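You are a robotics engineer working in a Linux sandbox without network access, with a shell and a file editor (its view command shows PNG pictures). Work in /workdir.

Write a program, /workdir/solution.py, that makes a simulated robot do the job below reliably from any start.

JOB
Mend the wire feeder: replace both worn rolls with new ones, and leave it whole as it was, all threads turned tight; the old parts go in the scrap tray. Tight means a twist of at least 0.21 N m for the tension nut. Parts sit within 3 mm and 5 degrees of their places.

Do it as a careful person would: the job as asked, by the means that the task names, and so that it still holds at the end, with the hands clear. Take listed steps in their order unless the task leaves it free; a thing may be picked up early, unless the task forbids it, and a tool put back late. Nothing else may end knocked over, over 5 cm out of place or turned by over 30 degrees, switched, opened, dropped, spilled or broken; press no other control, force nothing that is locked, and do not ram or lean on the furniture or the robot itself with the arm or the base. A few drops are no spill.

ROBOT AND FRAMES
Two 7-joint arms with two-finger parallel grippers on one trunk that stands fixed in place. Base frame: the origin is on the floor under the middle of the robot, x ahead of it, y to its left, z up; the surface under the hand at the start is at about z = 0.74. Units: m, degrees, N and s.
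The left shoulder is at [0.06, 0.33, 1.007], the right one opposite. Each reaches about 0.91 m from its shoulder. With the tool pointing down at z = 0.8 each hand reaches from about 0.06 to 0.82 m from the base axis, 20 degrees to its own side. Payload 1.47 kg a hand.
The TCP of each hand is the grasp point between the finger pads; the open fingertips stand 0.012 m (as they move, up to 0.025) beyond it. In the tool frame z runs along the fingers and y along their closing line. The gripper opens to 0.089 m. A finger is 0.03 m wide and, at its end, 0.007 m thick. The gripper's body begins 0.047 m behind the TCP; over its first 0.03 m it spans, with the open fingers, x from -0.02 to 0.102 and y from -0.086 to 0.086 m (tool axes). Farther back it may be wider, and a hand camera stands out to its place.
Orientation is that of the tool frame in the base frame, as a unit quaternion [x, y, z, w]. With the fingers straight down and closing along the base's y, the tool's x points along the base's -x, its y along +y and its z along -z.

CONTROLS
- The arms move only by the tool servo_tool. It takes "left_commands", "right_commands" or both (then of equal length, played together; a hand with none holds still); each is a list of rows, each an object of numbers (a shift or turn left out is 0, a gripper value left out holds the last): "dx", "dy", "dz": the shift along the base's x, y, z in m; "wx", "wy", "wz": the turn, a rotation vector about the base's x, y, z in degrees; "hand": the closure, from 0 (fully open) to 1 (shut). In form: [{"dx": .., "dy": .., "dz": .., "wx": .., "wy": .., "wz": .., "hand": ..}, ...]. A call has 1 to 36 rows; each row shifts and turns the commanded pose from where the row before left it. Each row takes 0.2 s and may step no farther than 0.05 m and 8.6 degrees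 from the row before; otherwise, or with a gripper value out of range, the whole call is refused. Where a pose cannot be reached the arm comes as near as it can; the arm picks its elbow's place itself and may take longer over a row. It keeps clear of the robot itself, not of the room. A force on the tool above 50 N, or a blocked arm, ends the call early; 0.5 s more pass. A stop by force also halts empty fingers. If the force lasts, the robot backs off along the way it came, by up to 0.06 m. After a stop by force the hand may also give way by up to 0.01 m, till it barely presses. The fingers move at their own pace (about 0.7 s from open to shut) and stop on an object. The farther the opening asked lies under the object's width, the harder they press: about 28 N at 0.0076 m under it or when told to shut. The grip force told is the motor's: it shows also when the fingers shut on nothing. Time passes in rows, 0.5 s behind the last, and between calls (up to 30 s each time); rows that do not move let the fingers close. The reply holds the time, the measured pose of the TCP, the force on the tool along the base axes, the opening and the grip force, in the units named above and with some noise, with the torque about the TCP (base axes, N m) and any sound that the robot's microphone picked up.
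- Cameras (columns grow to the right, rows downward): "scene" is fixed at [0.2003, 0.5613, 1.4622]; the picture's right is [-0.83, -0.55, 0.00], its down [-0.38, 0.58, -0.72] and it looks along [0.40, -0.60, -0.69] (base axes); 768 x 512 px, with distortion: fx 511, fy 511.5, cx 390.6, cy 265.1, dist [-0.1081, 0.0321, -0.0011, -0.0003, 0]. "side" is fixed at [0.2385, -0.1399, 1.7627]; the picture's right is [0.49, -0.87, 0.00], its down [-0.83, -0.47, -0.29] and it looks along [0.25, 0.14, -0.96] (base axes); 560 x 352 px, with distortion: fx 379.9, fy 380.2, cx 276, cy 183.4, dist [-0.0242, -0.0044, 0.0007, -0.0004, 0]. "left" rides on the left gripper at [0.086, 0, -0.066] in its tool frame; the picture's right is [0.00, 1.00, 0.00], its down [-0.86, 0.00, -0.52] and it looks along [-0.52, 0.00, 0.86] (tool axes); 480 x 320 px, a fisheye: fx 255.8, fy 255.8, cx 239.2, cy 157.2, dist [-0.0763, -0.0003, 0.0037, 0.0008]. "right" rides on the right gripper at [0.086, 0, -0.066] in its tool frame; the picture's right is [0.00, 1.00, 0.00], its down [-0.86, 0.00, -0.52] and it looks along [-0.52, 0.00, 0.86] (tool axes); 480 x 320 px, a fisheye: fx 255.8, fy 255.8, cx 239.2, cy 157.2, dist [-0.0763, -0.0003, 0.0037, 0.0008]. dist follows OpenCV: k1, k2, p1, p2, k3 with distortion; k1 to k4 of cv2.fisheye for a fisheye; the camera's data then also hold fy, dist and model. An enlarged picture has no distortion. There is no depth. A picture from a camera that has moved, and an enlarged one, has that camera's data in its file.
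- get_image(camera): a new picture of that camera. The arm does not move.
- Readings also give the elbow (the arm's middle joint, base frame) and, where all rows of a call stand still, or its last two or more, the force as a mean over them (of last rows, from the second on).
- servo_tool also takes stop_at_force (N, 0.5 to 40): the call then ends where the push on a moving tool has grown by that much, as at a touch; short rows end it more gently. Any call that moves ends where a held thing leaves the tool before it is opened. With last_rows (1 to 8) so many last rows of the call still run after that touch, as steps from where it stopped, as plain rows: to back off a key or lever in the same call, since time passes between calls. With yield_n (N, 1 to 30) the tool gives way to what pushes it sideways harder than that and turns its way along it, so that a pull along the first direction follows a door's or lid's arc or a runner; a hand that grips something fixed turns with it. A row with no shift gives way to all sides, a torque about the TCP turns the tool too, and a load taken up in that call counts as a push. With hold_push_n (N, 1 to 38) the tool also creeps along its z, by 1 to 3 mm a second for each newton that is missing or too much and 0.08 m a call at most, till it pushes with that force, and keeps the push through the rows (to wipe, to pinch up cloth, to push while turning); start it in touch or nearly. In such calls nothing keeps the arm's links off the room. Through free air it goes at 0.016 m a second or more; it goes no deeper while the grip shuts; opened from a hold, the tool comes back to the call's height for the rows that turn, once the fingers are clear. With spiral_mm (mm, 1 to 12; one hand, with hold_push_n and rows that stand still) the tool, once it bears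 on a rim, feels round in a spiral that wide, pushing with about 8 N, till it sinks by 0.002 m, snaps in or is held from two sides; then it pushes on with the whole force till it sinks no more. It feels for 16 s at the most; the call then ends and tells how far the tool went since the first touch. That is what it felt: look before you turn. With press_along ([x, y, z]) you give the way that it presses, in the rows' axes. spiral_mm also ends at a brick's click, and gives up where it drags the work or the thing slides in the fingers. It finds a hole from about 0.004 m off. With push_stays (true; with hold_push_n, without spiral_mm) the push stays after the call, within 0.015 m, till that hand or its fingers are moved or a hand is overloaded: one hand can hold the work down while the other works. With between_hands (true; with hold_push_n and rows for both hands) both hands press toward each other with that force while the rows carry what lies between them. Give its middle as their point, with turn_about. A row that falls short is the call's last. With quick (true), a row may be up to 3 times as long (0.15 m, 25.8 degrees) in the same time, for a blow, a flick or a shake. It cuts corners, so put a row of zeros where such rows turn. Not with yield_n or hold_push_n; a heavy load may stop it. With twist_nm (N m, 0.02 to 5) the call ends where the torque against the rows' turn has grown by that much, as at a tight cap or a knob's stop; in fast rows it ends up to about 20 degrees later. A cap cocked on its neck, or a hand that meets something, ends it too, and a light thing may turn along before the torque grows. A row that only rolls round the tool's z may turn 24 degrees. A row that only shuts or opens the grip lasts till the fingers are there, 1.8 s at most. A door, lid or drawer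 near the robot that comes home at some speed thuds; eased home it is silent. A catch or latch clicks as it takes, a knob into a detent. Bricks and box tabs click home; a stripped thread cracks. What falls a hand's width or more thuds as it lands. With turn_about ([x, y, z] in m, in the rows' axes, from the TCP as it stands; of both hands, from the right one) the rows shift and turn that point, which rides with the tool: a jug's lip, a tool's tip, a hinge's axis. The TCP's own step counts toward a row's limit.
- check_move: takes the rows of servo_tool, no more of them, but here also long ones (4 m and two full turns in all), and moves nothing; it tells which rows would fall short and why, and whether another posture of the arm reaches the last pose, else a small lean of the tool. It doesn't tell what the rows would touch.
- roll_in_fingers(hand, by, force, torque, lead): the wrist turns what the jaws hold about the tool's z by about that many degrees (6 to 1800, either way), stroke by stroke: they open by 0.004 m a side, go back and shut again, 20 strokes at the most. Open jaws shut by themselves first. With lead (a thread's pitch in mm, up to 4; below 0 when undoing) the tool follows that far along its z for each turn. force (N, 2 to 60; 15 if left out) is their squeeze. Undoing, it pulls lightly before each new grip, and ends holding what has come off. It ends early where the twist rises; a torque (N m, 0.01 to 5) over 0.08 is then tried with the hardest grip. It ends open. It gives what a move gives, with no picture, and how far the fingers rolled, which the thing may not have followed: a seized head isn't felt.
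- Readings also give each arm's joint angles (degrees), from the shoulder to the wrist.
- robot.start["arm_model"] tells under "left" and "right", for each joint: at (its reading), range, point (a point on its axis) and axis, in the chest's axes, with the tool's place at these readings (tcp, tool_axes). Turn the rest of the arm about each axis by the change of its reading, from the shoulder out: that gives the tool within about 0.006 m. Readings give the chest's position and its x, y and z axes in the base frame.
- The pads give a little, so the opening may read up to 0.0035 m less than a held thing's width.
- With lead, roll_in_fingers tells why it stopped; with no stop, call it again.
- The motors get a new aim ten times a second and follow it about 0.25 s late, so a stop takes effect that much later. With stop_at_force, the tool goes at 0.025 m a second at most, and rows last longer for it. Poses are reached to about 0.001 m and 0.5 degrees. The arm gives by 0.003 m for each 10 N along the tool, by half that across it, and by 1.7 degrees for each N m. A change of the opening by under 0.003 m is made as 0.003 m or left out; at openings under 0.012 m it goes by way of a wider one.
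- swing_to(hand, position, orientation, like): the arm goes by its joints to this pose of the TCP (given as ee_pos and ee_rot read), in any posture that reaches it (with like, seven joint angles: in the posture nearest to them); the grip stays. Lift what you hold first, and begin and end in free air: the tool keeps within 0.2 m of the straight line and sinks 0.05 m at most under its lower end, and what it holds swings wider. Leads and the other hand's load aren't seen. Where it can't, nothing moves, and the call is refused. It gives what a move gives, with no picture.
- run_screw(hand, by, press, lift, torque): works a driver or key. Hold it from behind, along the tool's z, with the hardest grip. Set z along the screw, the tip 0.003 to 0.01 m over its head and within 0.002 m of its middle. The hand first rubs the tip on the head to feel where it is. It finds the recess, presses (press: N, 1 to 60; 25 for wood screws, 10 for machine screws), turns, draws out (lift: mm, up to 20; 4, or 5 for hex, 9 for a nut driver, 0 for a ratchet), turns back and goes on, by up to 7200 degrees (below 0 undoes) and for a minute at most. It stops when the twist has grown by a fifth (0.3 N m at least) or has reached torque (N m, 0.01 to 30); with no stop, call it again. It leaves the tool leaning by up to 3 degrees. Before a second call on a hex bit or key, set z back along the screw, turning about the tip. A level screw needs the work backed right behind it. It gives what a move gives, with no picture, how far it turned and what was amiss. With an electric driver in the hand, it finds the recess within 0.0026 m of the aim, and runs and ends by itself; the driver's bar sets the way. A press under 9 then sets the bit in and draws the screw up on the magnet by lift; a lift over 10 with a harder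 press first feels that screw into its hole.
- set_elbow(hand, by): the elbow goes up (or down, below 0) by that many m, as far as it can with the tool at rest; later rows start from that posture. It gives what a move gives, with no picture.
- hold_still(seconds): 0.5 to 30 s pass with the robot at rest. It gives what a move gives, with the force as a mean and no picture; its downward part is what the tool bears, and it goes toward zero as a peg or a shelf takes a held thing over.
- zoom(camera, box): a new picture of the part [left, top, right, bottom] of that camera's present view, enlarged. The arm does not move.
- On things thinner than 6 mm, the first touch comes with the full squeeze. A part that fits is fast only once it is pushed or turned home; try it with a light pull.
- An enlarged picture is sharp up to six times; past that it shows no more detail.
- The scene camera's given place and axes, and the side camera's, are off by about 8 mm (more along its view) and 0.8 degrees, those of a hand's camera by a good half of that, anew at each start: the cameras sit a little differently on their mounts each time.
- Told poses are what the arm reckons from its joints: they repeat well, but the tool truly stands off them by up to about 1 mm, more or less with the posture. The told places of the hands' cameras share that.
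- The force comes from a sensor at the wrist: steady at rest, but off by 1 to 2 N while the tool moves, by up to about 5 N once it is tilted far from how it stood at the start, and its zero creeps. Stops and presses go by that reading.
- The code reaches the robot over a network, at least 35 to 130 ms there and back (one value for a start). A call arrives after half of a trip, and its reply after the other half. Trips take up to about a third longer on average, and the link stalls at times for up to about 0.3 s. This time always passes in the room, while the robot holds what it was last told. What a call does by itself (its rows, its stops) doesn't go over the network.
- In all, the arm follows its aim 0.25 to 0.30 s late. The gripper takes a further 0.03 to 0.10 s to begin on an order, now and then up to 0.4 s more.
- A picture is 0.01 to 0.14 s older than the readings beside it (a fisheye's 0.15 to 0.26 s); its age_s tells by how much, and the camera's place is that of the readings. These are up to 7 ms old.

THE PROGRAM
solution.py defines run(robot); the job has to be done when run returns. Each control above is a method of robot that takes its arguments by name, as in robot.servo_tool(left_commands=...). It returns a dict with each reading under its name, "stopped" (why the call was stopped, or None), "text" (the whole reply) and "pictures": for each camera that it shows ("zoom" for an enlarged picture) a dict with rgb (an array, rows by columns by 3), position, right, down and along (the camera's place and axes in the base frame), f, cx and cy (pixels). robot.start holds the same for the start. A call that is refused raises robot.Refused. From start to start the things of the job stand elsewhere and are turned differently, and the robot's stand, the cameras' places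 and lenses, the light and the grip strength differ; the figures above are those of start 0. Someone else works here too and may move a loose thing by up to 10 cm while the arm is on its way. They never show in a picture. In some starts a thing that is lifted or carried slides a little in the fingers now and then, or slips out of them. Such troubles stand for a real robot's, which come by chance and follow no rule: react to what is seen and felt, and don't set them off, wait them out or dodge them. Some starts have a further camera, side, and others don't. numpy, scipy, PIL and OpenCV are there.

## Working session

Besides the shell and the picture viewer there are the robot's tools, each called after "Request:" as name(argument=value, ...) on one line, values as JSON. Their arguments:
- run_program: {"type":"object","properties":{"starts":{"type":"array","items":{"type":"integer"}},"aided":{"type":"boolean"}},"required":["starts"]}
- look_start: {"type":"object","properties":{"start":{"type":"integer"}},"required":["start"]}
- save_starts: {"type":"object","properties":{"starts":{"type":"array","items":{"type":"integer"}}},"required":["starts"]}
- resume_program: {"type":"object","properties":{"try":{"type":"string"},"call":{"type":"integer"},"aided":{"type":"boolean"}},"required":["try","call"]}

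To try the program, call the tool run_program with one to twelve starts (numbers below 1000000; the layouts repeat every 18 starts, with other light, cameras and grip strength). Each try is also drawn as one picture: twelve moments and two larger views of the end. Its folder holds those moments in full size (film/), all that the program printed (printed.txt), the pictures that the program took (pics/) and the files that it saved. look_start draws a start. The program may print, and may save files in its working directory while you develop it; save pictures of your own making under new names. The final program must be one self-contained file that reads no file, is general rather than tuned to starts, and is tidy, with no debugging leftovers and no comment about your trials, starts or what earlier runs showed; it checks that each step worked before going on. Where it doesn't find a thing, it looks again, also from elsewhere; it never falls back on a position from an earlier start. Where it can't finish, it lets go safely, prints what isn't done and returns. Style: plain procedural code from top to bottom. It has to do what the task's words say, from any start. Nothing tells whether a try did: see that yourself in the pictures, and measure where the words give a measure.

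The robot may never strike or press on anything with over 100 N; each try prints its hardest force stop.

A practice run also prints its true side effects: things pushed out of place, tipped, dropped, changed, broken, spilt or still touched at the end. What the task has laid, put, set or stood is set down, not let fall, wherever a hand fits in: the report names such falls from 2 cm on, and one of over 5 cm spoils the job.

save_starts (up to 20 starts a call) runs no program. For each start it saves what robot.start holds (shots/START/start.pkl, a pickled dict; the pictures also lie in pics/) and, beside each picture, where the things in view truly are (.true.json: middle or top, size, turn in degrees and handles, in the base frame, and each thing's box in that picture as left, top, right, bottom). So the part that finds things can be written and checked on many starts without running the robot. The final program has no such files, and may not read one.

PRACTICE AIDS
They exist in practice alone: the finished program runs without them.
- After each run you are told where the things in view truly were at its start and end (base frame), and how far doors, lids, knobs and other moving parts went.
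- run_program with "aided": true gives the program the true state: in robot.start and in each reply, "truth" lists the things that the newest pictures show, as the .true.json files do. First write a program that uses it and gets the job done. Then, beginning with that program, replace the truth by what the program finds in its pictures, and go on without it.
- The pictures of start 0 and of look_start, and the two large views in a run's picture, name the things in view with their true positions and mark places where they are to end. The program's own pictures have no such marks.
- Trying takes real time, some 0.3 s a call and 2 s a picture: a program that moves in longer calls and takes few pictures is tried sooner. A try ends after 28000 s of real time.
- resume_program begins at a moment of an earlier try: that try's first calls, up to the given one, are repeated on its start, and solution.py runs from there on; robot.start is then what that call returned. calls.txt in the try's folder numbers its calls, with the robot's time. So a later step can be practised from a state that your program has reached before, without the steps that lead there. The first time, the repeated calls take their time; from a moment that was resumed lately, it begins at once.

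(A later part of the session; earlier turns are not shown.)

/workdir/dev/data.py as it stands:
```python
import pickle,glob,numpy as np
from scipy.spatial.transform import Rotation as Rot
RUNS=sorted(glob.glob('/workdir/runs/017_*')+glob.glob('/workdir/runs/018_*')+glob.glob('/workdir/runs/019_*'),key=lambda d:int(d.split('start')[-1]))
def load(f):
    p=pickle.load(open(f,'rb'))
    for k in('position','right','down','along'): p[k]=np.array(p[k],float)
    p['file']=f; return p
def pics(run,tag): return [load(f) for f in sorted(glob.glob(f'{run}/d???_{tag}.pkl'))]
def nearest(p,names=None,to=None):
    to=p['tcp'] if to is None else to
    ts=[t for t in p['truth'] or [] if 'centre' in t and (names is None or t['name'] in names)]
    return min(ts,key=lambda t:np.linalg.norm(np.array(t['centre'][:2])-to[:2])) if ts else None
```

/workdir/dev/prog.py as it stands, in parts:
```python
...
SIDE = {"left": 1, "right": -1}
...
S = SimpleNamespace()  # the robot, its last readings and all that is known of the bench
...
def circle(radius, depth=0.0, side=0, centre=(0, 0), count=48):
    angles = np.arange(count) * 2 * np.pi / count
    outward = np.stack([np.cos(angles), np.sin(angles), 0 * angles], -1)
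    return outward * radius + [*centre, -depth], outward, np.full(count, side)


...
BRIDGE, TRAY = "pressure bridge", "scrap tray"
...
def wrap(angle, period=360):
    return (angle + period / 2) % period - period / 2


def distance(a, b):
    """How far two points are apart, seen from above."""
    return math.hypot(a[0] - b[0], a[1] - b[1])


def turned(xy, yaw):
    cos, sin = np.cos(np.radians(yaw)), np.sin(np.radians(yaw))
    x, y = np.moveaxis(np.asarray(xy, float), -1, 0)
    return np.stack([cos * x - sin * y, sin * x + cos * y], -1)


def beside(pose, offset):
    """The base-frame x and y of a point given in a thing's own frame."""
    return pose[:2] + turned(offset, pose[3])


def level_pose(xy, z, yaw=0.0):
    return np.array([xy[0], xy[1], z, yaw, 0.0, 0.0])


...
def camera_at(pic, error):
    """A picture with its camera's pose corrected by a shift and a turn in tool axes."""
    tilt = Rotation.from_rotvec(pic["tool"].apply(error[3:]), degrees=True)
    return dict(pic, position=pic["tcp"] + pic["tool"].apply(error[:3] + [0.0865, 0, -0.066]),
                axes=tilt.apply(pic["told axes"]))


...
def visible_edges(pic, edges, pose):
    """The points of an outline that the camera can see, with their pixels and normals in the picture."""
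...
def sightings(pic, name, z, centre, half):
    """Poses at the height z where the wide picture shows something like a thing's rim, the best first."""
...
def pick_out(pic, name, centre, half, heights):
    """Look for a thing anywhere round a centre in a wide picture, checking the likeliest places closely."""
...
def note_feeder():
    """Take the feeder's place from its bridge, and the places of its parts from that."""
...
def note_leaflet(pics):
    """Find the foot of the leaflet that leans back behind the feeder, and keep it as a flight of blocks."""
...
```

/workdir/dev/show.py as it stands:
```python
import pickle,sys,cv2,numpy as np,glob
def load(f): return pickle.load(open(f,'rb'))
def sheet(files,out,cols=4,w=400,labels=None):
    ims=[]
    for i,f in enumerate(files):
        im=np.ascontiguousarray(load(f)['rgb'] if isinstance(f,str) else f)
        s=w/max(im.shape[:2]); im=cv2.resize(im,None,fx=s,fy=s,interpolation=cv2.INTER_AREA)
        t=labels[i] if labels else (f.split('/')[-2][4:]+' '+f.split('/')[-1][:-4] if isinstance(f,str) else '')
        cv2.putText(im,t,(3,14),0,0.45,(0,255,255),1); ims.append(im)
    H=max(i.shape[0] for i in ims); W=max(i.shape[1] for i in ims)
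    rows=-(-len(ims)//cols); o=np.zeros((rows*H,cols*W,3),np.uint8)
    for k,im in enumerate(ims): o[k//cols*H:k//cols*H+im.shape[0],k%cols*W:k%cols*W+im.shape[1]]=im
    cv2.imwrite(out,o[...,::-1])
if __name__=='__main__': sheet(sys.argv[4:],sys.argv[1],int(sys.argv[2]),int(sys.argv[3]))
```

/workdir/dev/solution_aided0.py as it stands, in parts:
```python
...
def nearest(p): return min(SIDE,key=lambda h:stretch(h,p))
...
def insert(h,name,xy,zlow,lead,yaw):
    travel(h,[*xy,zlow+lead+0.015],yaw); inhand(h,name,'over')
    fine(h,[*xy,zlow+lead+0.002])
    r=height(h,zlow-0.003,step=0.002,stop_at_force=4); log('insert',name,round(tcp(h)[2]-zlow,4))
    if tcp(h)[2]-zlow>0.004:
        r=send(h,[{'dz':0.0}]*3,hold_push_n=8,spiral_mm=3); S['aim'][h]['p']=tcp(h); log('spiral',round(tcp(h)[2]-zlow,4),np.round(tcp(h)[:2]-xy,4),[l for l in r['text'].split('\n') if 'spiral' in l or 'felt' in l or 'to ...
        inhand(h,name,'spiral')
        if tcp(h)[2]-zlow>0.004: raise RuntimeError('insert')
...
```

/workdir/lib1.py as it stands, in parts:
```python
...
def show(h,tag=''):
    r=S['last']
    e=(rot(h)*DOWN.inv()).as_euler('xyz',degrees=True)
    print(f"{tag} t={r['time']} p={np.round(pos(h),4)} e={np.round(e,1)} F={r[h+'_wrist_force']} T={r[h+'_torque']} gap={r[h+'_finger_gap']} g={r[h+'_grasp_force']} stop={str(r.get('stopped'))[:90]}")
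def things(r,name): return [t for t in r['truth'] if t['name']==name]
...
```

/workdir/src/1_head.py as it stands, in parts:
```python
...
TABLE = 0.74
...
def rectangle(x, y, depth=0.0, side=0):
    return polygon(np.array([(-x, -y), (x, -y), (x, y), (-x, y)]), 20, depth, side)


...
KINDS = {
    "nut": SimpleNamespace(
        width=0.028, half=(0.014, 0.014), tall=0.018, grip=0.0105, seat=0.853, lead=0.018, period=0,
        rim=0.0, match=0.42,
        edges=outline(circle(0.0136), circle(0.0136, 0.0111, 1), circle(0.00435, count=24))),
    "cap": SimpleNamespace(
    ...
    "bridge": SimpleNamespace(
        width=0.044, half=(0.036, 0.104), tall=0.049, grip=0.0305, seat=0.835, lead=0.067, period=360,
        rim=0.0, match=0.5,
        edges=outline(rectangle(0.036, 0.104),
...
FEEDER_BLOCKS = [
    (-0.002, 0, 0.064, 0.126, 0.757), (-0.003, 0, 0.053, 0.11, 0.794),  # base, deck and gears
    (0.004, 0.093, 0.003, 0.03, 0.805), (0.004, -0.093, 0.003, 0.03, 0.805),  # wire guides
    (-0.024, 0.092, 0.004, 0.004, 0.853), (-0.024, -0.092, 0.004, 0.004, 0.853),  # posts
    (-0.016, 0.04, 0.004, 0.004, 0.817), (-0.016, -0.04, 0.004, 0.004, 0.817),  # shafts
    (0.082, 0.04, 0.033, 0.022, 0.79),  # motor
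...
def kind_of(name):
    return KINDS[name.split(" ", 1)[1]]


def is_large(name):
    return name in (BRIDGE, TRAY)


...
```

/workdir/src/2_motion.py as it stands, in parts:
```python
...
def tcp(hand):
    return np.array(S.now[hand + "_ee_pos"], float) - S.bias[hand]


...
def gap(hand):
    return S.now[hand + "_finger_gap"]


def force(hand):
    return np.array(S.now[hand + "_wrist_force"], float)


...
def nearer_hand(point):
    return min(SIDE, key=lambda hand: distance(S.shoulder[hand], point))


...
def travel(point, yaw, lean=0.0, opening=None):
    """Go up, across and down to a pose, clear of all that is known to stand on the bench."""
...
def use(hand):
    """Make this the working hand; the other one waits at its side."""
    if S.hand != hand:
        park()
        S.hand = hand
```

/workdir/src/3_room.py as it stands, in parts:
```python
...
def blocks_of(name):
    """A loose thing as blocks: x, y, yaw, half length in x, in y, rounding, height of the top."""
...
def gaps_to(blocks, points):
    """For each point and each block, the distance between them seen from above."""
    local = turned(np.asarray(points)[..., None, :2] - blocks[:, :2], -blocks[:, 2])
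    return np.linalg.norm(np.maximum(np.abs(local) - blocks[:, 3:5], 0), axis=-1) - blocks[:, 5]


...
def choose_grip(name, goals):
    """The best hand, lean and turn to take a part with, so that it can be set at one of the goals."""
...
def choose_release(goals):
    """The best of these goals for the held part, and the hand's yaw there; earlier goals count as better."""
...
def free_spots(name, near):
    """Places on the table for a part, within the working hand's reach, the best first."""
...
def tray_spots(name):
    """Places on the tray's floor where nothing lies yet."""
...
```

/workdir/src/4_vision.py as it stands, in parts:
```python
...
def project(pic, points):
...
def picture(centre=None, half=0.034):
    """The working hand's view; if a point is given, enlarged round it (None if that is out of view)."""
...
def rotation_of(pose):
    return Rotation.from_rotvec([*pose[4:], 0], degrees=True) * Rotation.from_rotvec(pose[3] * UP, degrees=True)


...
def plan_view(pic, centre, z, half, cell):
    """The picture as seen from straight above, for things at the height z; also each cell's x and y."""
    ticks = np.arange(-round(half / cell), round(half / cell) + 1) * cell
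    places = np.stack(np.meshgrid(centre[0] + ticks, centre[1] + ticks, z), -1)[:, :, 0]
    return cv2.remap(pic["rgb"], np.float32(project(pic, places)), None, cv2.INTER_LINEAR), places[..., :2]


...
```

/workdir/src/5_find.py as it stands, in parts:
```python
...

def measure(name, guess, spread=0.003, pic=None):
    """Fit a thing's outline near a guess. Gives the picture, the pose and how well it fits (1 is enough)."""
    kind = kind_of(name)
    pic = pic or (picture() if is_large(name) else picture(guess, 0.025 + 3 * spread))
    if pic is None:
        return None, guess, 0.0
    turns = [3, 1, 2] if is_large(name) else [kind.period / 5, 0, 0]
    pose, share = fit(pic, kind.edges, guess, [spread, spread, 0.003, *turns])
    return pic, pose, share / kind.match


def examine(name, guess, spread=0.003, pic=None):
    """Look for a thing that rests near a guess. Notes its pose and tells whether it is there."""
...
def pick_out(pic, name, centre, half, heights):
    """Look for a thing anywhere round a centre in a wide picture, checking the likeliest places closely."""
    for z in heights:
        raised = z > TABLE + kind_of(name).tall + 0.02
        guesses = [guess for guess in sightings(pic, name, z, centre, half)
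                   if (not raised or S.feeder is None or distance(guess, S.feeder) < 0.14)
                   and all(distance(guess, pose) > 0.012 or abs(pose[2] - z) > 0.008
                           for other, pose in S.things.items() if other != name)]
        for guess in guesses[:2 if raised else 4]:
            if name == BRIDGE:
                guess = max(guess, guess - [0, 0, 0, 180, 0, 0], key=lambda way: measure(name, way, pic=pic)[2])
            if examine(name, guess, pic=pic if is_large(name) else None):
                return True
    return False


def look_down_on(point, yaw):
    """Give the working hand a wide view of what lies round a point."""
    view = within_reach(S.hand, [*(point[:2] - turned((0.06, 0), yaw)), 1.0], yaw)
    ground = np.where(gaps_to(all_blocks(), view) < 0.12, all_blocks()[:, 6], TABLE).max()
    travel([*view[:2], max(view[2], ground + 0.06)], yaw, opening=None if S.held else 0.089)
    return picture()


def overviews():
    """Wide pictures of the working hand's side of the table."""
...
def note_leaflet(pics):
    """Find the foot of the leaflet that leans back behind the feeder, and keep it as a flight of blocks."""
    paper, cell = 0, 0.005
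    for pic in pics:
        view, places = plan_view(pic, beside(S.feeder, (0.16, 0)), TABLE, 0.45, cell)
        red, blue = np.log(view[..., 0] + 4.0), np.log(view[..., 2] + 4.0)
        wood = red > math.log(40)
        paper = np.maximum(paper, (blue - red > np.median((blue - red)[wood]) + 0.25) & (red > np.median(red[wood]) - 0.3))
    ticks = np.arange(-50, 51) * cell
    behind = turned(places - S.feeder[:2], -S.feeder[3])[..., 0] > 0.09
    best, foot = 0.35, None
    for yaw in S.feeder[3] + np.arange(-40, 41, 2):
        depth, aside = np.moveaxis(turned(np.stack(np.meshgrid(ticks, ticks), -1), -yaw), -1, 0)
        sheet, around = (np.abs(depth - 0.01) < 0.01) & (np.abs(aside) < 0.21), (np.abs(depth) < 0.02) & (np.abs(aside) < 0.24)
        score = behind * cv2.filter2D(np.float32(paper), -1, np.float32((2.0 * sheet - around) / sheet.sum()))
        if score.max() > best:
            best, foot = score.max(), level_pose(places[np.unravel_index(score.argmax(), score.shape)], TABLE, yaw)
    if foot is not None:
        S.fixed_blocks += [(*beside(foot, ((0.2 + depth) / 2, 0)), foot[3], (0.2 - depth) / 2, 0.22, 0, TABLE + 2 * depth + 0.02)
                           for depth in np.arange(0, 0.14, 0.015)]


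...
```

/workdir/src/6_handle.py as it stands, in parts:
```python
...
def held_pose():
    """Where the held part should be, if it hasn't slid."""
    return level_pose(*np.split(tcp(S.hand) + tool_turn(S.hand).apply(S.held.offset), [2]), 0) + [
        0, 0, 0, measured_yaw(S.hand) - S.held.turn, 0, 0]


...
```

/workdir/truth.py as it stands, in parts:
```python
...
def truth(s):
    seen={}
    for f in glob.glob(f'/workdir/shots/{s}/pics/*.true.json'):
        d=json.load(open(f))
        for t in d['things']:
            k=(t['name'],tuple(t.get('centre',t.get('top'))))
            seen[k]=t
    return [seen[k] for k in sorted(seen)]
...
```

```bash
    seat = KINDS["nut"].seat
    point = reach_for_nut(name, 90)
    top = S.things[name][2]
    for _ in range(20):
        drop = min(PITCH / 2, max(0, top - seat))
        point, top = point - drop * UP, top - drop
        jaws(0)
        if not roll(-180, point, 9 if top > seat + 0.002 else 22, twist_nm=0.15):
            break
        jaws(0.04)
        roll(180, point)
    twists = [0, 0]
    while min(twists[-2:]) < TIGHT and len(twists) < 27:
        roll(-2, S.aim[S.hand].point, 1)
        twists.append(S.now[S.hand + "_torque"][2])
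    jaws(0.04)
    rise(0.03)
    if min(twists[-2:]) < TIGHT:
        raise Mishap(f"the {name} doesn't tighten")
    confirm(name)


def recover(name):
    """After a mishap: set down what is held, or lift the hand and find the part again."""
    if S.held:
        rise(kind_of(S.held.name).lead + 0.012, step=0.004, stop_at=18)
        set_down(free_spots(S.held.name, tcp(S.hand)))
        return
    if S.hand and tcp(S.hand)[2] < 0.9:
        rise(0.04, step=0.005, stop_at=15)
    if name and not search(name):
        raise GiveUp(f"the {name} can't be found")


def persist(step, name=None):
    """Do a step, trying again after each mishap."""
    for attempt in range(6):
        try:
            if attempt:
                recover(name)
            return step(name) if name else step()
        except Mishap as mishap:
            print(f"Trying again: {mishap}.")
    raise GiveUp("the step failed again and again")


def leave_safely():
    """Set down whatever is held and take the hand away."""
    for action in (lambda: S.held and recover(None), park):
        try:
            action()
        except (Mishap, GiveUp) as trouble:
            print(f"While letting go: {trouble}.")


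def both(step, words, kind):
    return [(step, f"{side} {kind}", words.format(f"{side} {kind}")) for side in SIDE]


STEPS = [
    (find_feeder, None, "find the feeder"),
    (survey, None, "find the tray and the new rolls"),
    *both(take_off_nut, "take the {} off", "nut"),
    (put_aside, BRIDGE, "lift the bridge off"),
    *both(put_aside, "pull the {} off", "cap"),
    *both(scrap, "put the {} in the scrap tray", "worn roll"),
    *both(fit_roll, "fit the {}", "new roll"),
    *both(fit_cap, "push the {} home", "cap"),
    (fit_bridge, BRIDGE, "put the bridge back"),
    *[step for pair in zip(both(start_nut, "put the {} back", "nut"), both(tighten, "tighten the {}", "nut")) for step in pair],
]


def run(robot):
    start = robot.start
    S.robot, S.now, S.steady, S.hand, S.held = robot, start, False, None, None
    S.feeder, S.fixed_blocks, S.things, S.places = None, [], {}, {}
    S.shoulder, S.bias, S.camera_error, S.aim = {}, {}, {}, {}
    for hand in SIDE:
        S.shoulder[hand] = np.add(start["chest position"], start["arm_model"][hand]["point"][0])
        S.bias[hand], S.camera_error[hand] = np.zeros(3), np.zeros(6)
        middle = middle_yaw(hand, tcp(hand))
        S.aim[hand] = SimpleNamespace(point=tcp(hand), yaw=middle + wrap(measured_yaw(hand) - middle),
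                                      lean=0.0, opening=0.089)
    S.hand = "right"
    for number, (step, name, words) in enumerate(STEPS):
        try:
            persist(step, name)
        except GiveUp as reason:
            leave_safely()
            print(f"Stopped: {reason}. Not done: " + "; ".join(rest[2] for rest in STEPS[number:]) + ".")
            return
    leave_safely()
    print("Both rolls are replaced, the feeder is whole and its nuts are tight.")
EOF
cd /workdir && cat > build.sh <<'EOF'
#!/bin/bash
# build.sh [dev]: assemble solution.py from src/ (dev adds logging hooks)
cd /workdir; cat src/[1-7]_*.py > dev/prog.py; cp dev/prog.py solution.py
[ "$1" = dev ] && cat dev/hooks.py >> solution.py
python -c "import ast;ast.parse(open('/workdir/solution.py').read())" && wc -l solution.py
EOF
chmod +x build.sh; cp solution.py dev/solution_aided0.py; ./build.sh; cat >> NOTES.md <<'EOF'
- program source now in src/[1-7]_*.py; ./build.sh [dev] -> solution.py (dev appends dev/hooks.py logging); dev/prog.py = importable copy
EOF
```

```text
1146 solution.py
```

```bash
cd /workdir && cat > dev/off.py <<'EOF'
import sys,time; sys.path.insert(0,'/workdir/dev')
import pickle,glob,numpy as np
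import prog as P
from prog import *
from data import RUNS,load,nearest
from show import sheet
np.set_printoptions(suppress=True,linewidth=200,precision=2)
def pics(run,tag,err=None):
    out=[]
    for f in sorted(glob.glob(f'{run}/d???_{tag}.pkl')):
        p=load(f); p['tool']=Rotation.from_quat(p['quat']); p['told axes']=np.array([p['right'],p['down'],p['along']]); p['rgb']=np.ascontiguousarray(p['rgb'])
        out.append(camera_at(p,np.zeros(6) if err is None else err[run,p['hand']]))
    return out
def draw(pic,edges,pose):
    im=np.uint8(255*(pic['rgb']/255)**0.7)
    for u in visible_edges(pic,edges,np.array(pose,float))[1]: cv2.circle(im,(round(u[0]*8),round(u[1]*8)),8,(0,255,0),-1,cv2.LINE_AA,3)
    return im
def reset():
    S.things={}; S.fixed_blocks=[]; S.feeder=None; S.hand='left'; S.held=None; S.places={}
    S.shoulder={h:np.array([.06,.33*s,1.007]) for h,s in SIDE.items()}
EOF
cat > dev/t11.py <<'EOF'
from off import *
for r in RUNS:
    ps=pics(r,'survey'); truth={(t['name'],*t['centre']):t for p in ps for t in p['truth'] if 'centre' in t}
    T=lambda n:[t for t in truth.values() if t['name']==n]
    F=T('pressure bridge')[0]['centre']; reset(); line=r[-7:]
    t0=time.time()
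    for p in (ps[0],ps[2]):
        S.things={}; ok=pick_out(p,BRIDGE,(0.6,0),0.35,[.835]); line+=' B '+(str(((S.things[BRIDGE]-[*F[:2],.835,0,0,0])*[1e3,1e3,1e3,1,1,1])[:4].round().astype(int)) if ok else 'none')
    S.things[BRIDGE]=level_pose(F,.835); note_feeder(); t1=time.time()-t0
    tr=T('scrap tray')[0]
    for p in ps:
        S.things.pop(TRAY,None); ok=pick_out(p,TRAY,beside(S.feeder,(-.08,.25*SIDE[p['hand']])),.36,[.775])
        line+=' T'+(str(np.r_[(S.things[TRAY][:2]-tr['centre'][:2])*1e3,wrap(S.things[TRAY][3]-tr['yaw']-90,180)].round().astype(int)) if ok else '-')
    line+=' rolls'
    for t in T('new roll'):
        ranks=[]
        for p in ps:
            g=sightings(p,'left new roll',.754,beside(S.feeder,(-.08,.25*SIDE[p['hand']])),.36)
            k=[i for i,x in enumerate(g) if distance(x,t['centre'])<.02]; ranks.append(str(k[0]) if k else '-')
        line+=' '+''.join(ranks)
    n=len(S.fixed_blocks); note_leaflet([ps[1],ps[3]]); lf=T('leaflet')
    if len(S.fixed_blocks)>n and lf:
        b=S.fixed_blocks[n]; line+=' L'+str(np.r_[turned(np.array(b[:2])-lf[0]['centre'][:2],-b[2])*1e3,wrap(b[2]-lf[0]['yaw']-90,180)].round().astype(int))
    else: line+=' Lnone' if lf else ' L?'
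    print(line,round(t1,1))
EOF
cd dev && python t11.py
```

```text
_start0 B [-74  24   0  -1] B [-5 -1  0  0] T[-186  806  -23] T[ 83 324 -24] T[-5  0  0] T[0 5 0] rolls 1-1- 21-- L[3 7 0] 1.1
_start1 B [-4 -8  0  0] B [-76 -30   0  -1] T[ 60 300  35] T- T[-3 -5 -1] T[-2 -2  0] rolls 1-1- 20-- L? 1.1
_start2 B [-2  3  0  0] B [-1  4  0  1] T[-283  828  -10] T[-11 349 -10] T[1 2 0] T[0 1 0] rolls 21-- 1-0- L[ 6 11  0] 1.1
_start3 B [-71  11   0   0] B [-4 -5  0  0] T[209 260 -49] T- T[-6 -3  0] T[-4  0  0] rolls 20-- 1-1- L[ 0 16 -2] 1.1
_start4 B [ 4 -2  0  1] B [-8 -7  0  0] T[-326  757   -8] T- T[-11  -5   0] T[-9 -4  0] rolls 22-- 11-- L[-4  2 -1] 1.0
_start5 B [ 1  4  0 -1] B [-69 -16  -7   0] T[-232  810  -25] T- T[-4 -2  0] T[-2 -1 -1] rolls 10-- 21-- L[ 6 -5 -1] 1.0
_start6 B [-72  18   0   0] B [-5 -5  0 -1] T[-123  319  -21] T- T[-5 -3  1] T[-3 -3 -1] rolls 0010 21-- L[ 6 81 -1] 1.0
_start7 B [9 3 0 0] B [-81 -31   0  -1] T[-53 327 -57] T- T[-2 -6  1] T[-1 -3  0] rolls 22-- 10-- L[  6 -18   1] 1.1
_start8 B [-6 -5  0  0] B [-3 -5  0  1] T- T- T[-2 -3  2] T[-4 -1  0] rolls 11-- 20-- L[ 2 -2  0] 1.0
_start9 B [-7  6  0  0] B [-69 -25   0   0] T[-356  775   11] T- T[2 5 0] T[3 3 0] rolls 10-- 21-- L[ 0 -1  0] 1.0
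start10 B [-3 -3  0 -1] B [-3  2  0  0] T[-232  758  -34] T- T[-4  3  1] T[-3  3  0] rolls -1-1 20-- L[ 3 27 -1] 1.0
start11 B [ 1 -2  0  0] B [ -8 -10   0   0] T[-241  793   22] T- T[-12  -6   0] T[-9 -5  0] rolls 21-- 00-- Lnone 0.9
start12 B [-6  0  0  0] B [-2  2  0  0] T[-195  735  -30] T[306 176  40] T[-3  1  1] T[-2  2  0] rolls 11-- 22-- L[ 4 29 -1] 0.9
start13 B [-6  1  0  1] B [-4 -1  0  0] T[-248  807    5] T- T[-6  6  0] T[-3 -3  0] rolls 21-- 10-- L[-1  3  0] 1.0
start14 B none B [-4  2  0  0] T[-222  735   25] T- T[-7 -1  0] T[-8 -2  0] rolls 22-- 11-- L[ -2 -20   1] 1.2
start15 B [-3  5  0  1] B [-7  4  0  1] T- T[-87 350 -20] T- T[-5 -1  1] rolls 21-- 1-0- L[-1  3  1] 1.0
start16 B [-81  43   0   1] B none T- T[246 277 -44] T- T[-6 -1  0] rolls 1-1- 20-- L[-2 -7 -1] 1.1
start17 B [-73  29   0   0] B [-5 -5  0  1] T[-229  796   28] T- T[-3 -3  0] T[-4 -4  1] rolls 20-- 1--- L[-1 18 -1] 1.0
start20 B [-3 -1  0  1] B [ 0 -2  0  0] T[-287  819  -10] T[-13 345  -9] T[-2 -4 -1] T[-1 -3  0] rolls 20-- 0-1- L[ 3 -9  0] 1.0
start22 B [-5 -7  0  0] B [-6 -6  0  0] T[-339  762   -8] T- T[-8 -7  0] T[-9 -4 -1] rolls 22-- 11-- L[-1 -9 -1] 1.0
```

```bash
cd /workdir/dev && cat > t12.py <<'EOF'
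from off import *
res={}
def tint(pic,pose,pts):
    px=project(pic,rotation_of(pose).apply(pts)+pose[:3]); c=cv2.remap(pic['rgb'],np.float32(px[None]),None,cv2.INTER_LINEAR)[0].astype(float)+4
    l=np.log(np.median(c,0)); return l[0]-l[1],l[1]-l[2],l[1]
for r in RUNS:
    ps=pics(r,'survey'); truth={(t['name'],*t['centre']):t for p in ps for t in p['truth'] if 'centre' in t}
    T=lambda n:[t for t in truth.values() if t['name']==n]
    reset()
    for name,z in((BRIDGE,.835),(TRAY,.775)):
        c=T(name)[0]['centre']
        for p in ps:
            for k,g in enumerate(sightings(p,name,z,(0.6,0),.45)[:4]):
                qs=[measure(name,g-[0,0,0,a,0,0],pic=p) for a in((0,180) if name==BRIDGE else (0,))]
                _,pose,q=max(qs,key=lambda x:x[2]); good=distance(pose,c)<.018
                pts=rectangle(*(np.array(kind_of(name).half)*0.8))[0]
                res.setdefault((name,good),[]).append([q*kind_of(name).match,k,*tint(p,pose,pts),min(x[2] for x in qs)*kind_of(name).match, abs(wrap(pose[3]))>90])
for k,v in res.items(): print(k,len(v),'\n',np.percentile(np.array(v,float),[0,5,50,95,100],axis=0))
ims=[]
for r in (RUNS[6],RUNS[11],RUNS[10]):
    ps=pics(r,'survey'); F=nearest(ps[1],[BRIDGE])['centre']
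    for p in (ps[1],ps[3]): ims.append(plan_view(p,(F[0]+.16,F[1]),.74,.45,.0025)[0])
sheet(ims,'/workdir/pics/a.png',6,320)
EOF
python t12.py
```

```text
('pressure bridge', False) 239 
 [[ 0.2   0.   -0.04 -0.03  2.08  0.08  0.  ]
 [ 0.23  1.    0.01  0.04  2.99  0.17  0.  ]
 [ 0.36  2.    0.16  0.21  4.53  0.31  0.  ]
 [ 0.52  3.    0.7   0.49  5.28  0.45  1.  ]
 [ 0.65  3.    0.94  0.69  5.46  0.57  1.  ]]
('pressure bridge', True) 81 
 [[ 0.4   0.   -0.04 -0.02  5.08  0.29  0.  ]
 [ 0.52  0.   -0.02 -0.01  5.13  0.32  0.  ]
 [ 0.67  0.    0.05  0.08  5.3   0.47  0.  ]
 [ 0.74  1.    0.12  0.12  5.48  0.51  0.  ]
 [ 0.74  1.    0.21  0.15  5.55  0.52  0.  ]]
('scrap tray', True) 66 
 [[0.42 0.   0.65 0.05 3.18 0.42 0.  ]
 [0.6  0.   0.72 0.1  3.26 0.6  0.  ]
 [0.83 0.   1.1  0.31 3.66 0.83 0.  ]
 [1.   0.   1.47 0.51 4.07 1.   1.  ]
 [1.   1.   1.52 0.58 4.28 1.   1.  ]]
('scrap tray', False) 254 
 [[ 0.    0.   -0.18 -0.01  1.39  0.    0.  ]
 [ 0.08  0.    0.    0.02  3.18  0.08  0.  ]
 [ 0.38  2.    0.16  0.2   4.42  0.38  0.  ]
 [ 0.67  3.    0.88  0.51  5.21  0.67  1.  ]
 [ 0.9   3.    1.37  0.65  5.5   0.9   1.  ]]
```

View /workdir/pics/a.png

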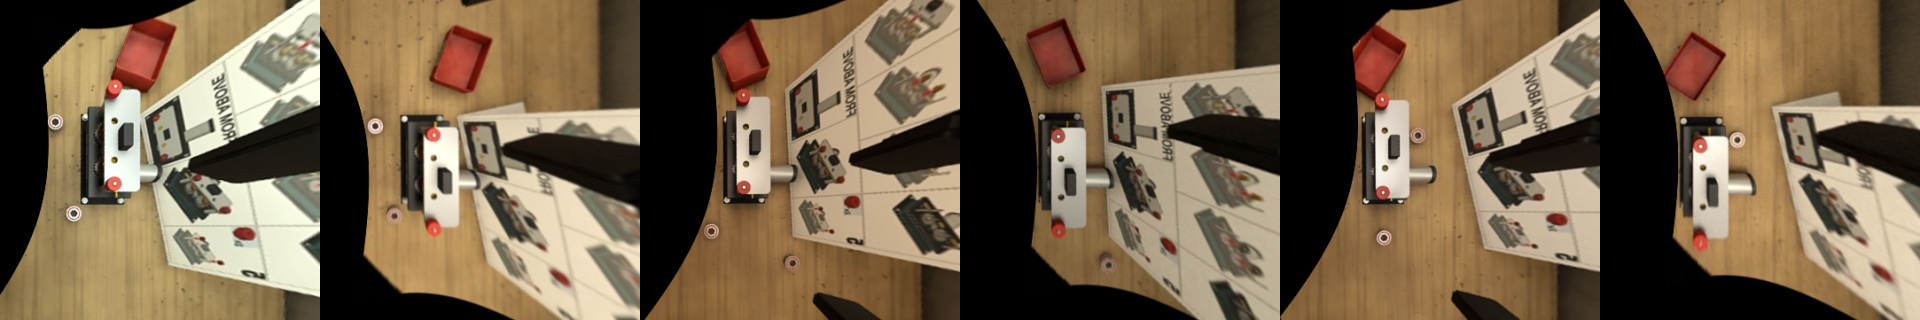

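```bash
cd /workdir && python - <<'EOF'
import re
p='src/5_find.py'; s=open(p).read()
s=s.replace('''def measure(name, guess''','''def right_colour(pic, name, pose):
    """The share of the tray's inside that shows red, or of the bridge's plate that shows white."""
    ring = rectangle(*(0.85 * np.array(kind_of(name).half)))[0]
    pixels = np.float32(project(pic, rotation_of(pose).apply(ring) + pose[:3]))
    red, green, blue = cv2.remap(pic["rgb"], pixels[None], None, cv2.INTER_LINEAR)[0].T + 4.0
    return np.mean(red > 1.65 * green if name == TRAY else (red < 1.6 * blue) & (green > 80))


def measure(name, guess''')
s=s.replace('''    return pic, pose, share / kind.match
''','''    if is_large(name):
        share *= right_colour(pic, name, pose)
    return pic, pose, share / kind.match
''')
s=s.replace('''        for guess in guesses[:2 if raised else 4]:
            if name == BRIDGE:
                guess = max(guess, guess - [0, 0, 0, 180, 0, 0], key=lambda way: measure(name, way, pic=pic)[2])
            if examine(name, guess, pic=pic if is_large(name) else None):
                return True
    return False
''','''        if is_large(name) and guesses:
            ways = [guess - [0, 0, 0, yaw, 0, 0] for guess in guesses[:3] for yaw in range(0, kind_of(name).period, 180)]
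            if examine(name, max(ways, key=lambda way: measure(name, way, pic=pic)[2]), pic=pic):
                return True
        elif any(examine(name, guess) for guess in guesses[:2 if raised else 4]):
            return True
    return False
''')
a=s.index('    paper, cell = 0, 0.005'); b=s.index('    best, foot = 0.35')
s=s[:a]+'''    paper, cell = 0, 0.005
    for pic in pics:
        view, places = plan_view(pic, beside(S.feeder, (0.16, 0)), TABLE, 0.45, cell)
        behind = turned(places - S.feeder[:2], -S.feeder[3])[..., 0] > 0.09
        red, blue = view[..., 0] + 4.0, view[..., 2] + 4.0
        wood = ~behind & (red > 40)
        paleness = np.log(blue / red / np.median((blue / red)[wood]))
        paper = np.maximum(paper, np.clip(paleness / 0.12 - 0.8, 0, 1) * (red > 0.7 * np.median(red[wood])))
    ticks = np.arange(-52, 53) * cell
'''+s[b:]
open(p,'w').write(s)
p='src/1_head.py'; s=open(p).read()
s=s.replace('''period=360,
        rim=0.0, match=0.5,''','''period=360,
        rim=0.0, match=0.42,''')
open(p,'w').write(s)
EOF
./build.sh; cd dev; cat >> t11.py <<'EOF'
Q=[]
for r in RUNS:
    for p in pics(r,'bridge_*'):
        t=nearest(p,[BRIDGE])
        if p.get('model') and t and p['gap']>.01: Q.append(measure(BRIDGE,level_pose(t['centre'],t['foot_top_z'][0]+.049,t['yaw']+90),0.004,pic=p)[2])
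print('bridge near',np.percentile(Q,[0,2,10,50])); Q=[]
for r in RUNS:
    for p in pics(r,'tray'):
        t=nearest(p,[TRAY]); Q.append(measure(TRAY,level_pose(t['centre'],.775,t['yaw']+90),0.004,pic=p)[2])
print('tray near',np.percentile(Q,[0,2,10,50]))
EOF
python t11.py
```

```text
1158 solution.py
_start0 B [-4 -3  0  0] B [-5 -1  0  0] T- T- T[-5  0  0] T[0 5 0] rolls 1-1- 21-- L[ 2 -9  0] 1.5
_start1 B none B none T- T- T[-3 -5 -1] T[-2 -2  0] rolls 1-1- 20-- L? 1.4
_start2 B [-2  3  0  0] B [-1  4  0  1] T- T- T[1 2 0] T[0 1 0] rolls 21-- 1-0- L[ 4 -4  0] 1.4
_start3 B [ 1 -8  0 -1] B [-4 -5  0  0] T- T- T[-6 -3  0] T[-4  0  0] rolls 20-- 1-1- L[-1 11 -2] 1.5
_start4 B [ 4 -2  0  1] B [-8 -7  0  0] T- T- T[-11  -5   0] T[-9 -4  0] rolls 22-- 11-- L[-5 -3 -1] 1.4
_start5 B [ 1  4  0 -1] B [-2 -1  0  0] T- T- T[-4 -2  0] T[-2 -1 -1] rolls 10-- 21-- L[ 4 30 -1] 1.3
_start6 B none B none T- T- T[-5 -3  1] T[-3 -3 -1] rolls 0010 21-- L[ 5 40 -1] 1.3
_start7 B none B [-4 -4  0 -1] T- T- T[-2 -6  1] T[-1 -3  0] rolls 22-- 10-- L[ 2 -3  1] 1.2
_start8 B [-6 -5  0  0] B [-3 -5  0  1] T- T- T[-2 -3  2] T[-4 -1  0] rolls 11-- 20-- L[0 8 0] 1.3
_start9 B none B [2 2 0 0] T- T- T[2 5 0] T[3 3 0] rolls 10-- 21-- L[-1  9  0] 1.4
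start10 B none B [-3  2  0  0] T- T- T[-4  3  1] T[-3  3  0] rolls -1-1 20-- L[ 1 -1  1] 1.4
start11 B [ 1 -2  0  0] B [ -8 -10   0   0] T- T- T[-12  -6   0] T[-9 -5  0] rolls 21-- 00-- L[ -4 -10   1] 1.5
start12 B none B none T- T- T[-3  1  1] T[-2  2  0] rolls 11-- 22-- L[ 3 34 -1] 1.4
start13 B [-6  1  0  1] B [-4 -1  0  0] T- T- T[-6  6  0] T[-3 -3  0] rolls 21-- 10-- L[-2  8  0] 1.3
start14 B none B [-4  2  0  0] T- T- T[-7 -1  0] T[-8 -2  0] rolls 22-- 11-- L[-3  1  1] 1.4
start15 B [-3  5  0  1] B [-7  4  0  1] T- T- T- T[-5 -1  1] rolls 21-- 1-0- L[-2 18  1] 1.4
start16 B none B none T- T- T- T[-6 -1  0] rolls 1-1- 20-- L[-4  4 -1] 1.4
start17 B [-3  1  0  0] B [-5 -5  0  1] T- T- T[-3 -3  0] T[-4 -4  1] rolls 20-- 1--- L[-2 13 -1] 1.4
start20 B [-3 -1  0  1] B [ 0 -2  0  0] T- T- T[-2 -4 -1] T[-1 -3  0] rolls 20-- 0-1- L[  2 -14   0] 1.5
start22 B [-5 -7  0  0] B [-6 -6  0  0] T- T- T[-8 -7  0] T[-9 -4 -1] rolls 22-- 11-- L[-3  7 -1] 1.4
bridge near [1.27 1.32 1.41 1.61]
tray near [0.26 0.4  0.55 0.85]
```

```bash
cd /workdir && python - <<'EOF'
p='src/5_find.py'; s=open(p).read()
s=s.replace('''    if is_large(name):
        share *= right_colour(pic, name, pose)
''','''    if is_large(name) and right_colour(pic, name, pose) < 0.7:
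        share = 0.0
''')
s=s.replace("turned((0.06, 0), yaw)), 1.0]","turned((0.035, 0), yaw)), 1.0]")
s=s.replace('''    for hand in SIDE:
        use(hand)
        if any(pick_out(pic, BRIDGE, (0.6, 0), 0.35, [KINDS["bridge"].seat]) for pic in overviews()):
            break
''','''    for x, y in ((0.55, 0.02), (0.44, 0.02), (0.62, 0.14), (0.62, -0.14), (0.45, -0.22), (0.45, 0.22)):
        use(nearer_hand((x, y)))
        travel([x, y, 1.08], 0, opening=0.089)
        if pick_out(picture(), BRIDGE, (x + 0.05, y), 0.3, [KINDS["bridge"].seat]):
            break
''')
open(p,'w').write(s)
p='src/1_head.py'; s=open(p).read()
s=s.replace('''period=360,
        rim=0.0, match=0.42,''','''period=360,
        rim=0.0, match=0.5,''')
open(p,'w').write(s)
EOF
cat > dev/hooks.py <<'EOF'


# ======== development hooks (not in the final program)
import pickle as _pk, time as _time
_LOG = open("log.txt", "w")
_N = [0]
def _log(*a):
    _LOG.write("%.0f " % S.now["time"] + " ".join(np.array2string(np.asarray(x), precision=4, suppress_small=True, max_line_width=200) if isinstance(x, (np.ndarray, np.floating)) else str(x) for x in a) + "\n"); _LOG.flush()
def _wrap(name, show=lambda *a, **k: (), after=lambda r, *a, **k: ()):
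    f = globals()[name]
    def g(*a, **k):
        if show: _log(">", name, *show(*a, **k))
        try: r = f(*a, **k)
        except Mishap as e:
            _log("!", name, e); raise
        if after: _log("<", name, *after(r, *a, **k))
        return r
    globals()[name] = g
_measure = measure
def measure(name, guess, spread=0.003, pic=None):
    pic, pose, q = _measure(name, guess, spread, pic)
    _N[0] += 1
    if pic is not None:
        im = np.uint8(255 * (pic["rgb"] / 255) ** 0.75)
        for u in visible_edges(pic, kind_of(name).edges, pose)[1]: cv2.circle(im, (round(u[0] * 8), round(u[1] * 8)), 7, (0, 255, 0) if q >= 1 else (255, 0, 255), -1, cv2.LINE_AA, 3)
        cv2.imwrite("m%03d.jpg" % _N[0], im[..., ::-1])
        _pk.dump(dict(pic=pic, name=name, guess=guess, spread=spread, pose=pose, q=q, held=S.held and S.held.name, hand=S.hand), open("m%03d.pkl" % _N[0], "wb"))
    _log("  m%03d" % _N[0], name, "q%.2f" % q, pose, "d", np.round((pose - guess) * [1e3, 1e3, 1e3, 1, 1, 1], 1))
    return pic, pose, q
_call = call
_CALLS = [0]
def call(control, **k):
    _CALLS[0] += 1
    if control == "swing_to" and abs(S.now[S.hand + "_joint angles"][2]) > 20: _log("  drift", S.now[S.hand + "_joint angles"], tcp(S.hand))
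    try: r = _call(control, **k)
    except S.robot.Refused as e:
        _log("  refused", control, str(e)[:150], k.get("position")); raise
    heard = [l for l in r["text"].split("\n") if "heard" in l]
    if r.get("stopped") or heard: _log("  call", _CALLS[0], (r.get("stopped") or "")[:60], heard, tcp(S.hand), force(S.hand))
    return r
_wrap("persist", lambda step, name=None: ("=====", step.__name__, name, "call", _CALLS[0]), None)
_wrap("take", lambda *a: a, lambda r, *a: (r, S.held and S.held.offset, gap(S.hand)))
_wrap("search", lambda *a: a, lambda r, n: (r, S.things.get(n)))
_wrap("calibrate", None, lambda r, n: (S.hand, r, S.camera_error[S.hand]))
_wrap("check_grip", None, lambda r: (S.held.offset, round(S.held.turn, 2), gap(S.hand)))
_wrap("let_go", lambda p: (S.held.name, p, "tcp", tcp(S.hand), "held at", held_pose()), None)
_wrap("slide_on", None, lambda r, n, rest: (n, held_pose() - S.places[n]))
_wrap("note_leaflet", None, lambda r, p: (np.array(S.fixed_blocks[len(FEEDER_BLOCKS):][:1]),))
_wrap("recover", lambda *a: a, None)
_roll = roll
def roll(by, to, rows=9, **k):
    r = _roll(by, to, rows, **k)
    if rows == 1 or not r: _log("  roll", by, S.now[S.hand + "_torque"][2], tcp(S.hand))
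    return r
_run = run
def run(robot):
    t0 = _time.process_time()
    try: _run(robot)
    finally:
        _log("END cpu %.0f" % (_time.process_time() - t0), "calls", _CALLS[0], "bias", S.bias)
        _pk.dump({k: v for k, v in vars(S).items() if k not in ("robot", "now")}, open("state.pkl", "wb"))
EOF
./build.sh dev; cd dev; python t11.py | cut -c1-100 | tail -23 | awk '{print $1,$2,$3,$4,$5,$6,$7,$8,$9,$10,$11,$12,$13,$14,$15,$16,$17,$18,$19,$20}' | sed 's/rolls.*//'
cat > t13.py <<'EOF'
from off import *
import math
for r in RUNS[:18]:
    ps=pics(r,'survey'); truth={(t['name'],*t['centre']):t for p in ps for t in p['truth'] if 'centre' in t}
    T=lambda n:[t for t in truth.values() if t['name']==n]
    F=T('pressure bridge')[0]['centre']; reset(); S.things[BRIDGE]=level_pose(F,.835); note_feeder(); note_leaflet([ps[1],ps[3]])
    t=T(TRAY)[0]; S.things[TRAY]=level_pose(t['centre'],.775,t['yaw']+90)
    for s,t in zip(SIDE,T('new roll')): S.things[s+' new roll']=level_pose(t['centre'],.754,t['yaw']+90)
    S.places={k:v.copy() for k,v in S.things.items()}; S.aim={h:SimpleNamespace(lean=0) for h in SIDE}; line=r[-7:]; t0=time.time()
    def go(name,goals):
        global line
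        g=choose_grip(name,goals() if goals else []); line+=' '+name.split(' ',1)[1][:4]+':'
        if g is None:
            g=choose_grip(name,[]); line+='RELAY'
            if g is None: line+='NONE'; return
            S.hand=g[0]; S.held=SimpleNamespace(name=name,turn=g[2]); S.aim[S.hand].lean=g[1]; del S.things[name]
            S.things[name]=choose_release(free_spots(name,np.array([F[0]-.16,0])))[0]; g=choose_grip(name,goals())
            if g is None: line+='NONE'; return
        line+='%s%d/%d'%(g[0][0],g[1],g[2]); S.hand=g[0]; S.held=SimpleNamespace(name=name,turn=g[2]); S.aim[S.hand].lean=g[1]; p=S.things.pop(name)
        goal,yaw=choose_release(goals() if goals else free_spots(name,p)); S.things[name]=goal.copy()
        if name==BRIDGE and not goals: line+=str(goal[:2])+'%.2f'%min(gaps_to(np.array(blocks_of(BRIDGE)),v).min() for k,v in S.things.items() if not is_large(k) and v[2]<.78)
    for n in('left nut','right nut',BRIDGE,'left cap','right cap'): go(n,None)
    for s in SIDE: go(s+' worn roll',lambda:tray_spots(s+' worn roll'))
    for s in SIDE: go(s+' new roll',lambda:[S.places[s+' worn roll']])
    for n in('left cap','right cap',BRIDGE,'left nut','right nut'): go(n,lambda:[S.places[n]])
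    print(line,round(time.time()-t0))
EOF
python t13.py
```

```text
1220 solution.py
_start0 B [-4 -3 0 0] B [-5 -1 0 0] T- T- T[-5 0 0] T[0 5 0] 
_start1 B none B none T- T- T[-3 -5 -1] T[-2 -2 0] 
_start2 B [-2 3 0 0] B [-1 4 0 1] T- T- T[1 2 0] T[0 1 0] 
_start3 B [ 1 -8 0 -1] B [-4 -5 0 0] T- T- T[-6 -3 0] T[-4 0 0]
_start4 B [ 4 -2 0 1] B [-8 -7 0 0] T- T- T[-11 -5 0] T[-9 -4 0]
_start5 B [ 1 4 0 -1] B [-2 -1 0 0] T- T- T[-4 -2 0] T[-2 -1 -1]
_start6 B none B none T- T- T[-5 -3 1] T[-3 -3 -1] 
_start7 B [9 3 0 0] B [-4 -4 0 -1] T- T- T[-2 -6 1] T[-1 -3 0] 
_start8 B [-6 -5 0 0] B [-3 -5 0 1] T- T- T[-2 -3 2] T[-4 -1 0] 
_start9 B [-7 6 0 0] B [2 2 0 0] T- T- T[2 5 0] T[3 3 0] 
start10 B [-3 -3 0 -1] B [-3 2 0 0] T- T- T[-4 3 1] T[-3 3 0] 
start11 B [ 1 -2 0 0] B [ -8 -10 0 0] T- T- T[-12 -6 0] T[-9 -5
start12 B none B none T- T- T[-3 1 1] T[-2 2 0] 
start13 B [-6 1 0 1] B [-4 -1 0 0] T- T- T[-6 6 0] T[-3 -3 0] 
start14 B none B [-4 2 0 0] T- T- T[-7 -1 0] T[-8 -2 0] 
start15 B [-3 5 0 1] B [-7 4 0 1] T- T- T- T[-5 -1 1] 
start16 B [-6 9 0 1] B none T- T- T- T[-6 -1 0] 
start17 B [-3 1 0 0] B [-5 -5 0 1] T- T- T[-3 -3 0] T[-4 -4 1] 
start20 B [-3 -1 0 1] B [ 0 -2 0 0] T- T- T[-2 -4 -1] T[-1 -3 0]
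start22 B [-5 -7 0 0] B [-6 -6 0 0] T- T- T[-8 -7 0] T[-9 -4 -1] 
bridge near [0. 0. 1.39 1.76]              
tray near [0.29 0.44 0.6 0.95]              Traceback (most recent call last):
  File "/workdir/dev/t13.py", line 23, in <module>
    for s in SIDE: go(s+' worn roll',lambda:tray_spots(s+' worn roll'))
                   ~~^^^^^^^^^^^^^^^^^^^^^^^^^^^^^^^^^^^^^^^^^^^^^^^^^^
  File "/workdir/dev/t13.py", line 20, in go
    goal,yaw=choose_release(goals() if goals else free_spots(name,p)); S.things[name]=goal.copy()
             ~~~~~~~~~~~~~~^^^^^^^^^^^^^^^^^^^^^^^^^^^^^^^^^^^^^^^^^^
  File "/workdir/dev/prog.py", line 415, in choose_release
    raise Mishap(f"the {name} can't be brought to its place in this grip")
prog.Mishap: the right worn roll can't be brought to its place in this grip
```

```bash
cd /workdir/dev && cat > t14.py <<'EOF'
from off import *
p=[p for p in pics(RUNS[3],'hover') if .05<p['gap']<.06][0]; print(p['gap'])
ims=[]
for x in (0.011,):
    Y,Z=np.meshgrid(np.arange(-.08,.0801,.0002),np.arange(-.05,.0301,.0002))
    pts=p['tcp']+p['tool'].apply(np.c_[np.full(Y.size,x),Y.ravel(),Z.ravel()])
    im=cv2.remap(p['rgb'],np.float32(project(p,pts).reshape(*Y.shape,2)),None,cv2.INTER_LINEAR); im=np.uint8(255*(im/255)**.5)
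    for k in range(0,801,50): im[::4,k]=(0,255,255)
    for k in range(0,401,50): im[k,::4]=(0,255,255)
    ims.append(im)
L=[]
for r in RUNS:
    for p in pics(r,'bridge_*'):
        t=nearest(p,[BRIDGE])
        if p.get('model') and t and p['gap']>.01:
            _,pose,q=measure(BRIDGE,level_pose(t['centre'],t['foot_top_z'][0]+.049,t['yaw']+90),0.004,pic=p); L.append((right_colour(p,BRIDGE,pose),draw(p,KINDS['bridge'].edges,pose)))
L.sort(key=lambda x:x[0]); print([round(x[0],2) for x in L[:16]])
T=[]
for r in RUNS[:8]:
    p=pics(r,'tray')[:1]
    if p: p=p[0]; t=nearest(p,[TRAY]); _,pose,q=measure(TRAY,level_pose(t['centre'],.775,t['yaw']+90),0.004,pic=p); T.append(draw(p,KINDS['tray'].edges,pose)); print(round(q,2),end=' ')
sheet([L[0][1],L[4][1]]+T[:4],'/workdir/pics/b.png',3,480)
b=cv2.imread('/workdir/pics/b.png'); o=np.zeros((401,b.shape[1],3),np.uint8); o[:,:801]=ims[0][...,::-1]; cv2.imwrite('/workdir/pics/a.png',np.vstack([o,b]))
EOF
python t14.py
```

```text
0.056
[np.float64(0.68), np.float64(0.68), np.float64(0.68), np.float64(0.68), np.float64(0.68), np.float64(0.68), np.float64(0.68), np.float64(0.69), np.float64(0.69), np.float64(0.69), np.float64(0.69), np.float64(0.69), np.float64(0.69), np.float64(0.7), np.float64(0.7), np.float64(0.7)]
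0.97 0.88 1.03 1.06 0.81 1.06 
```

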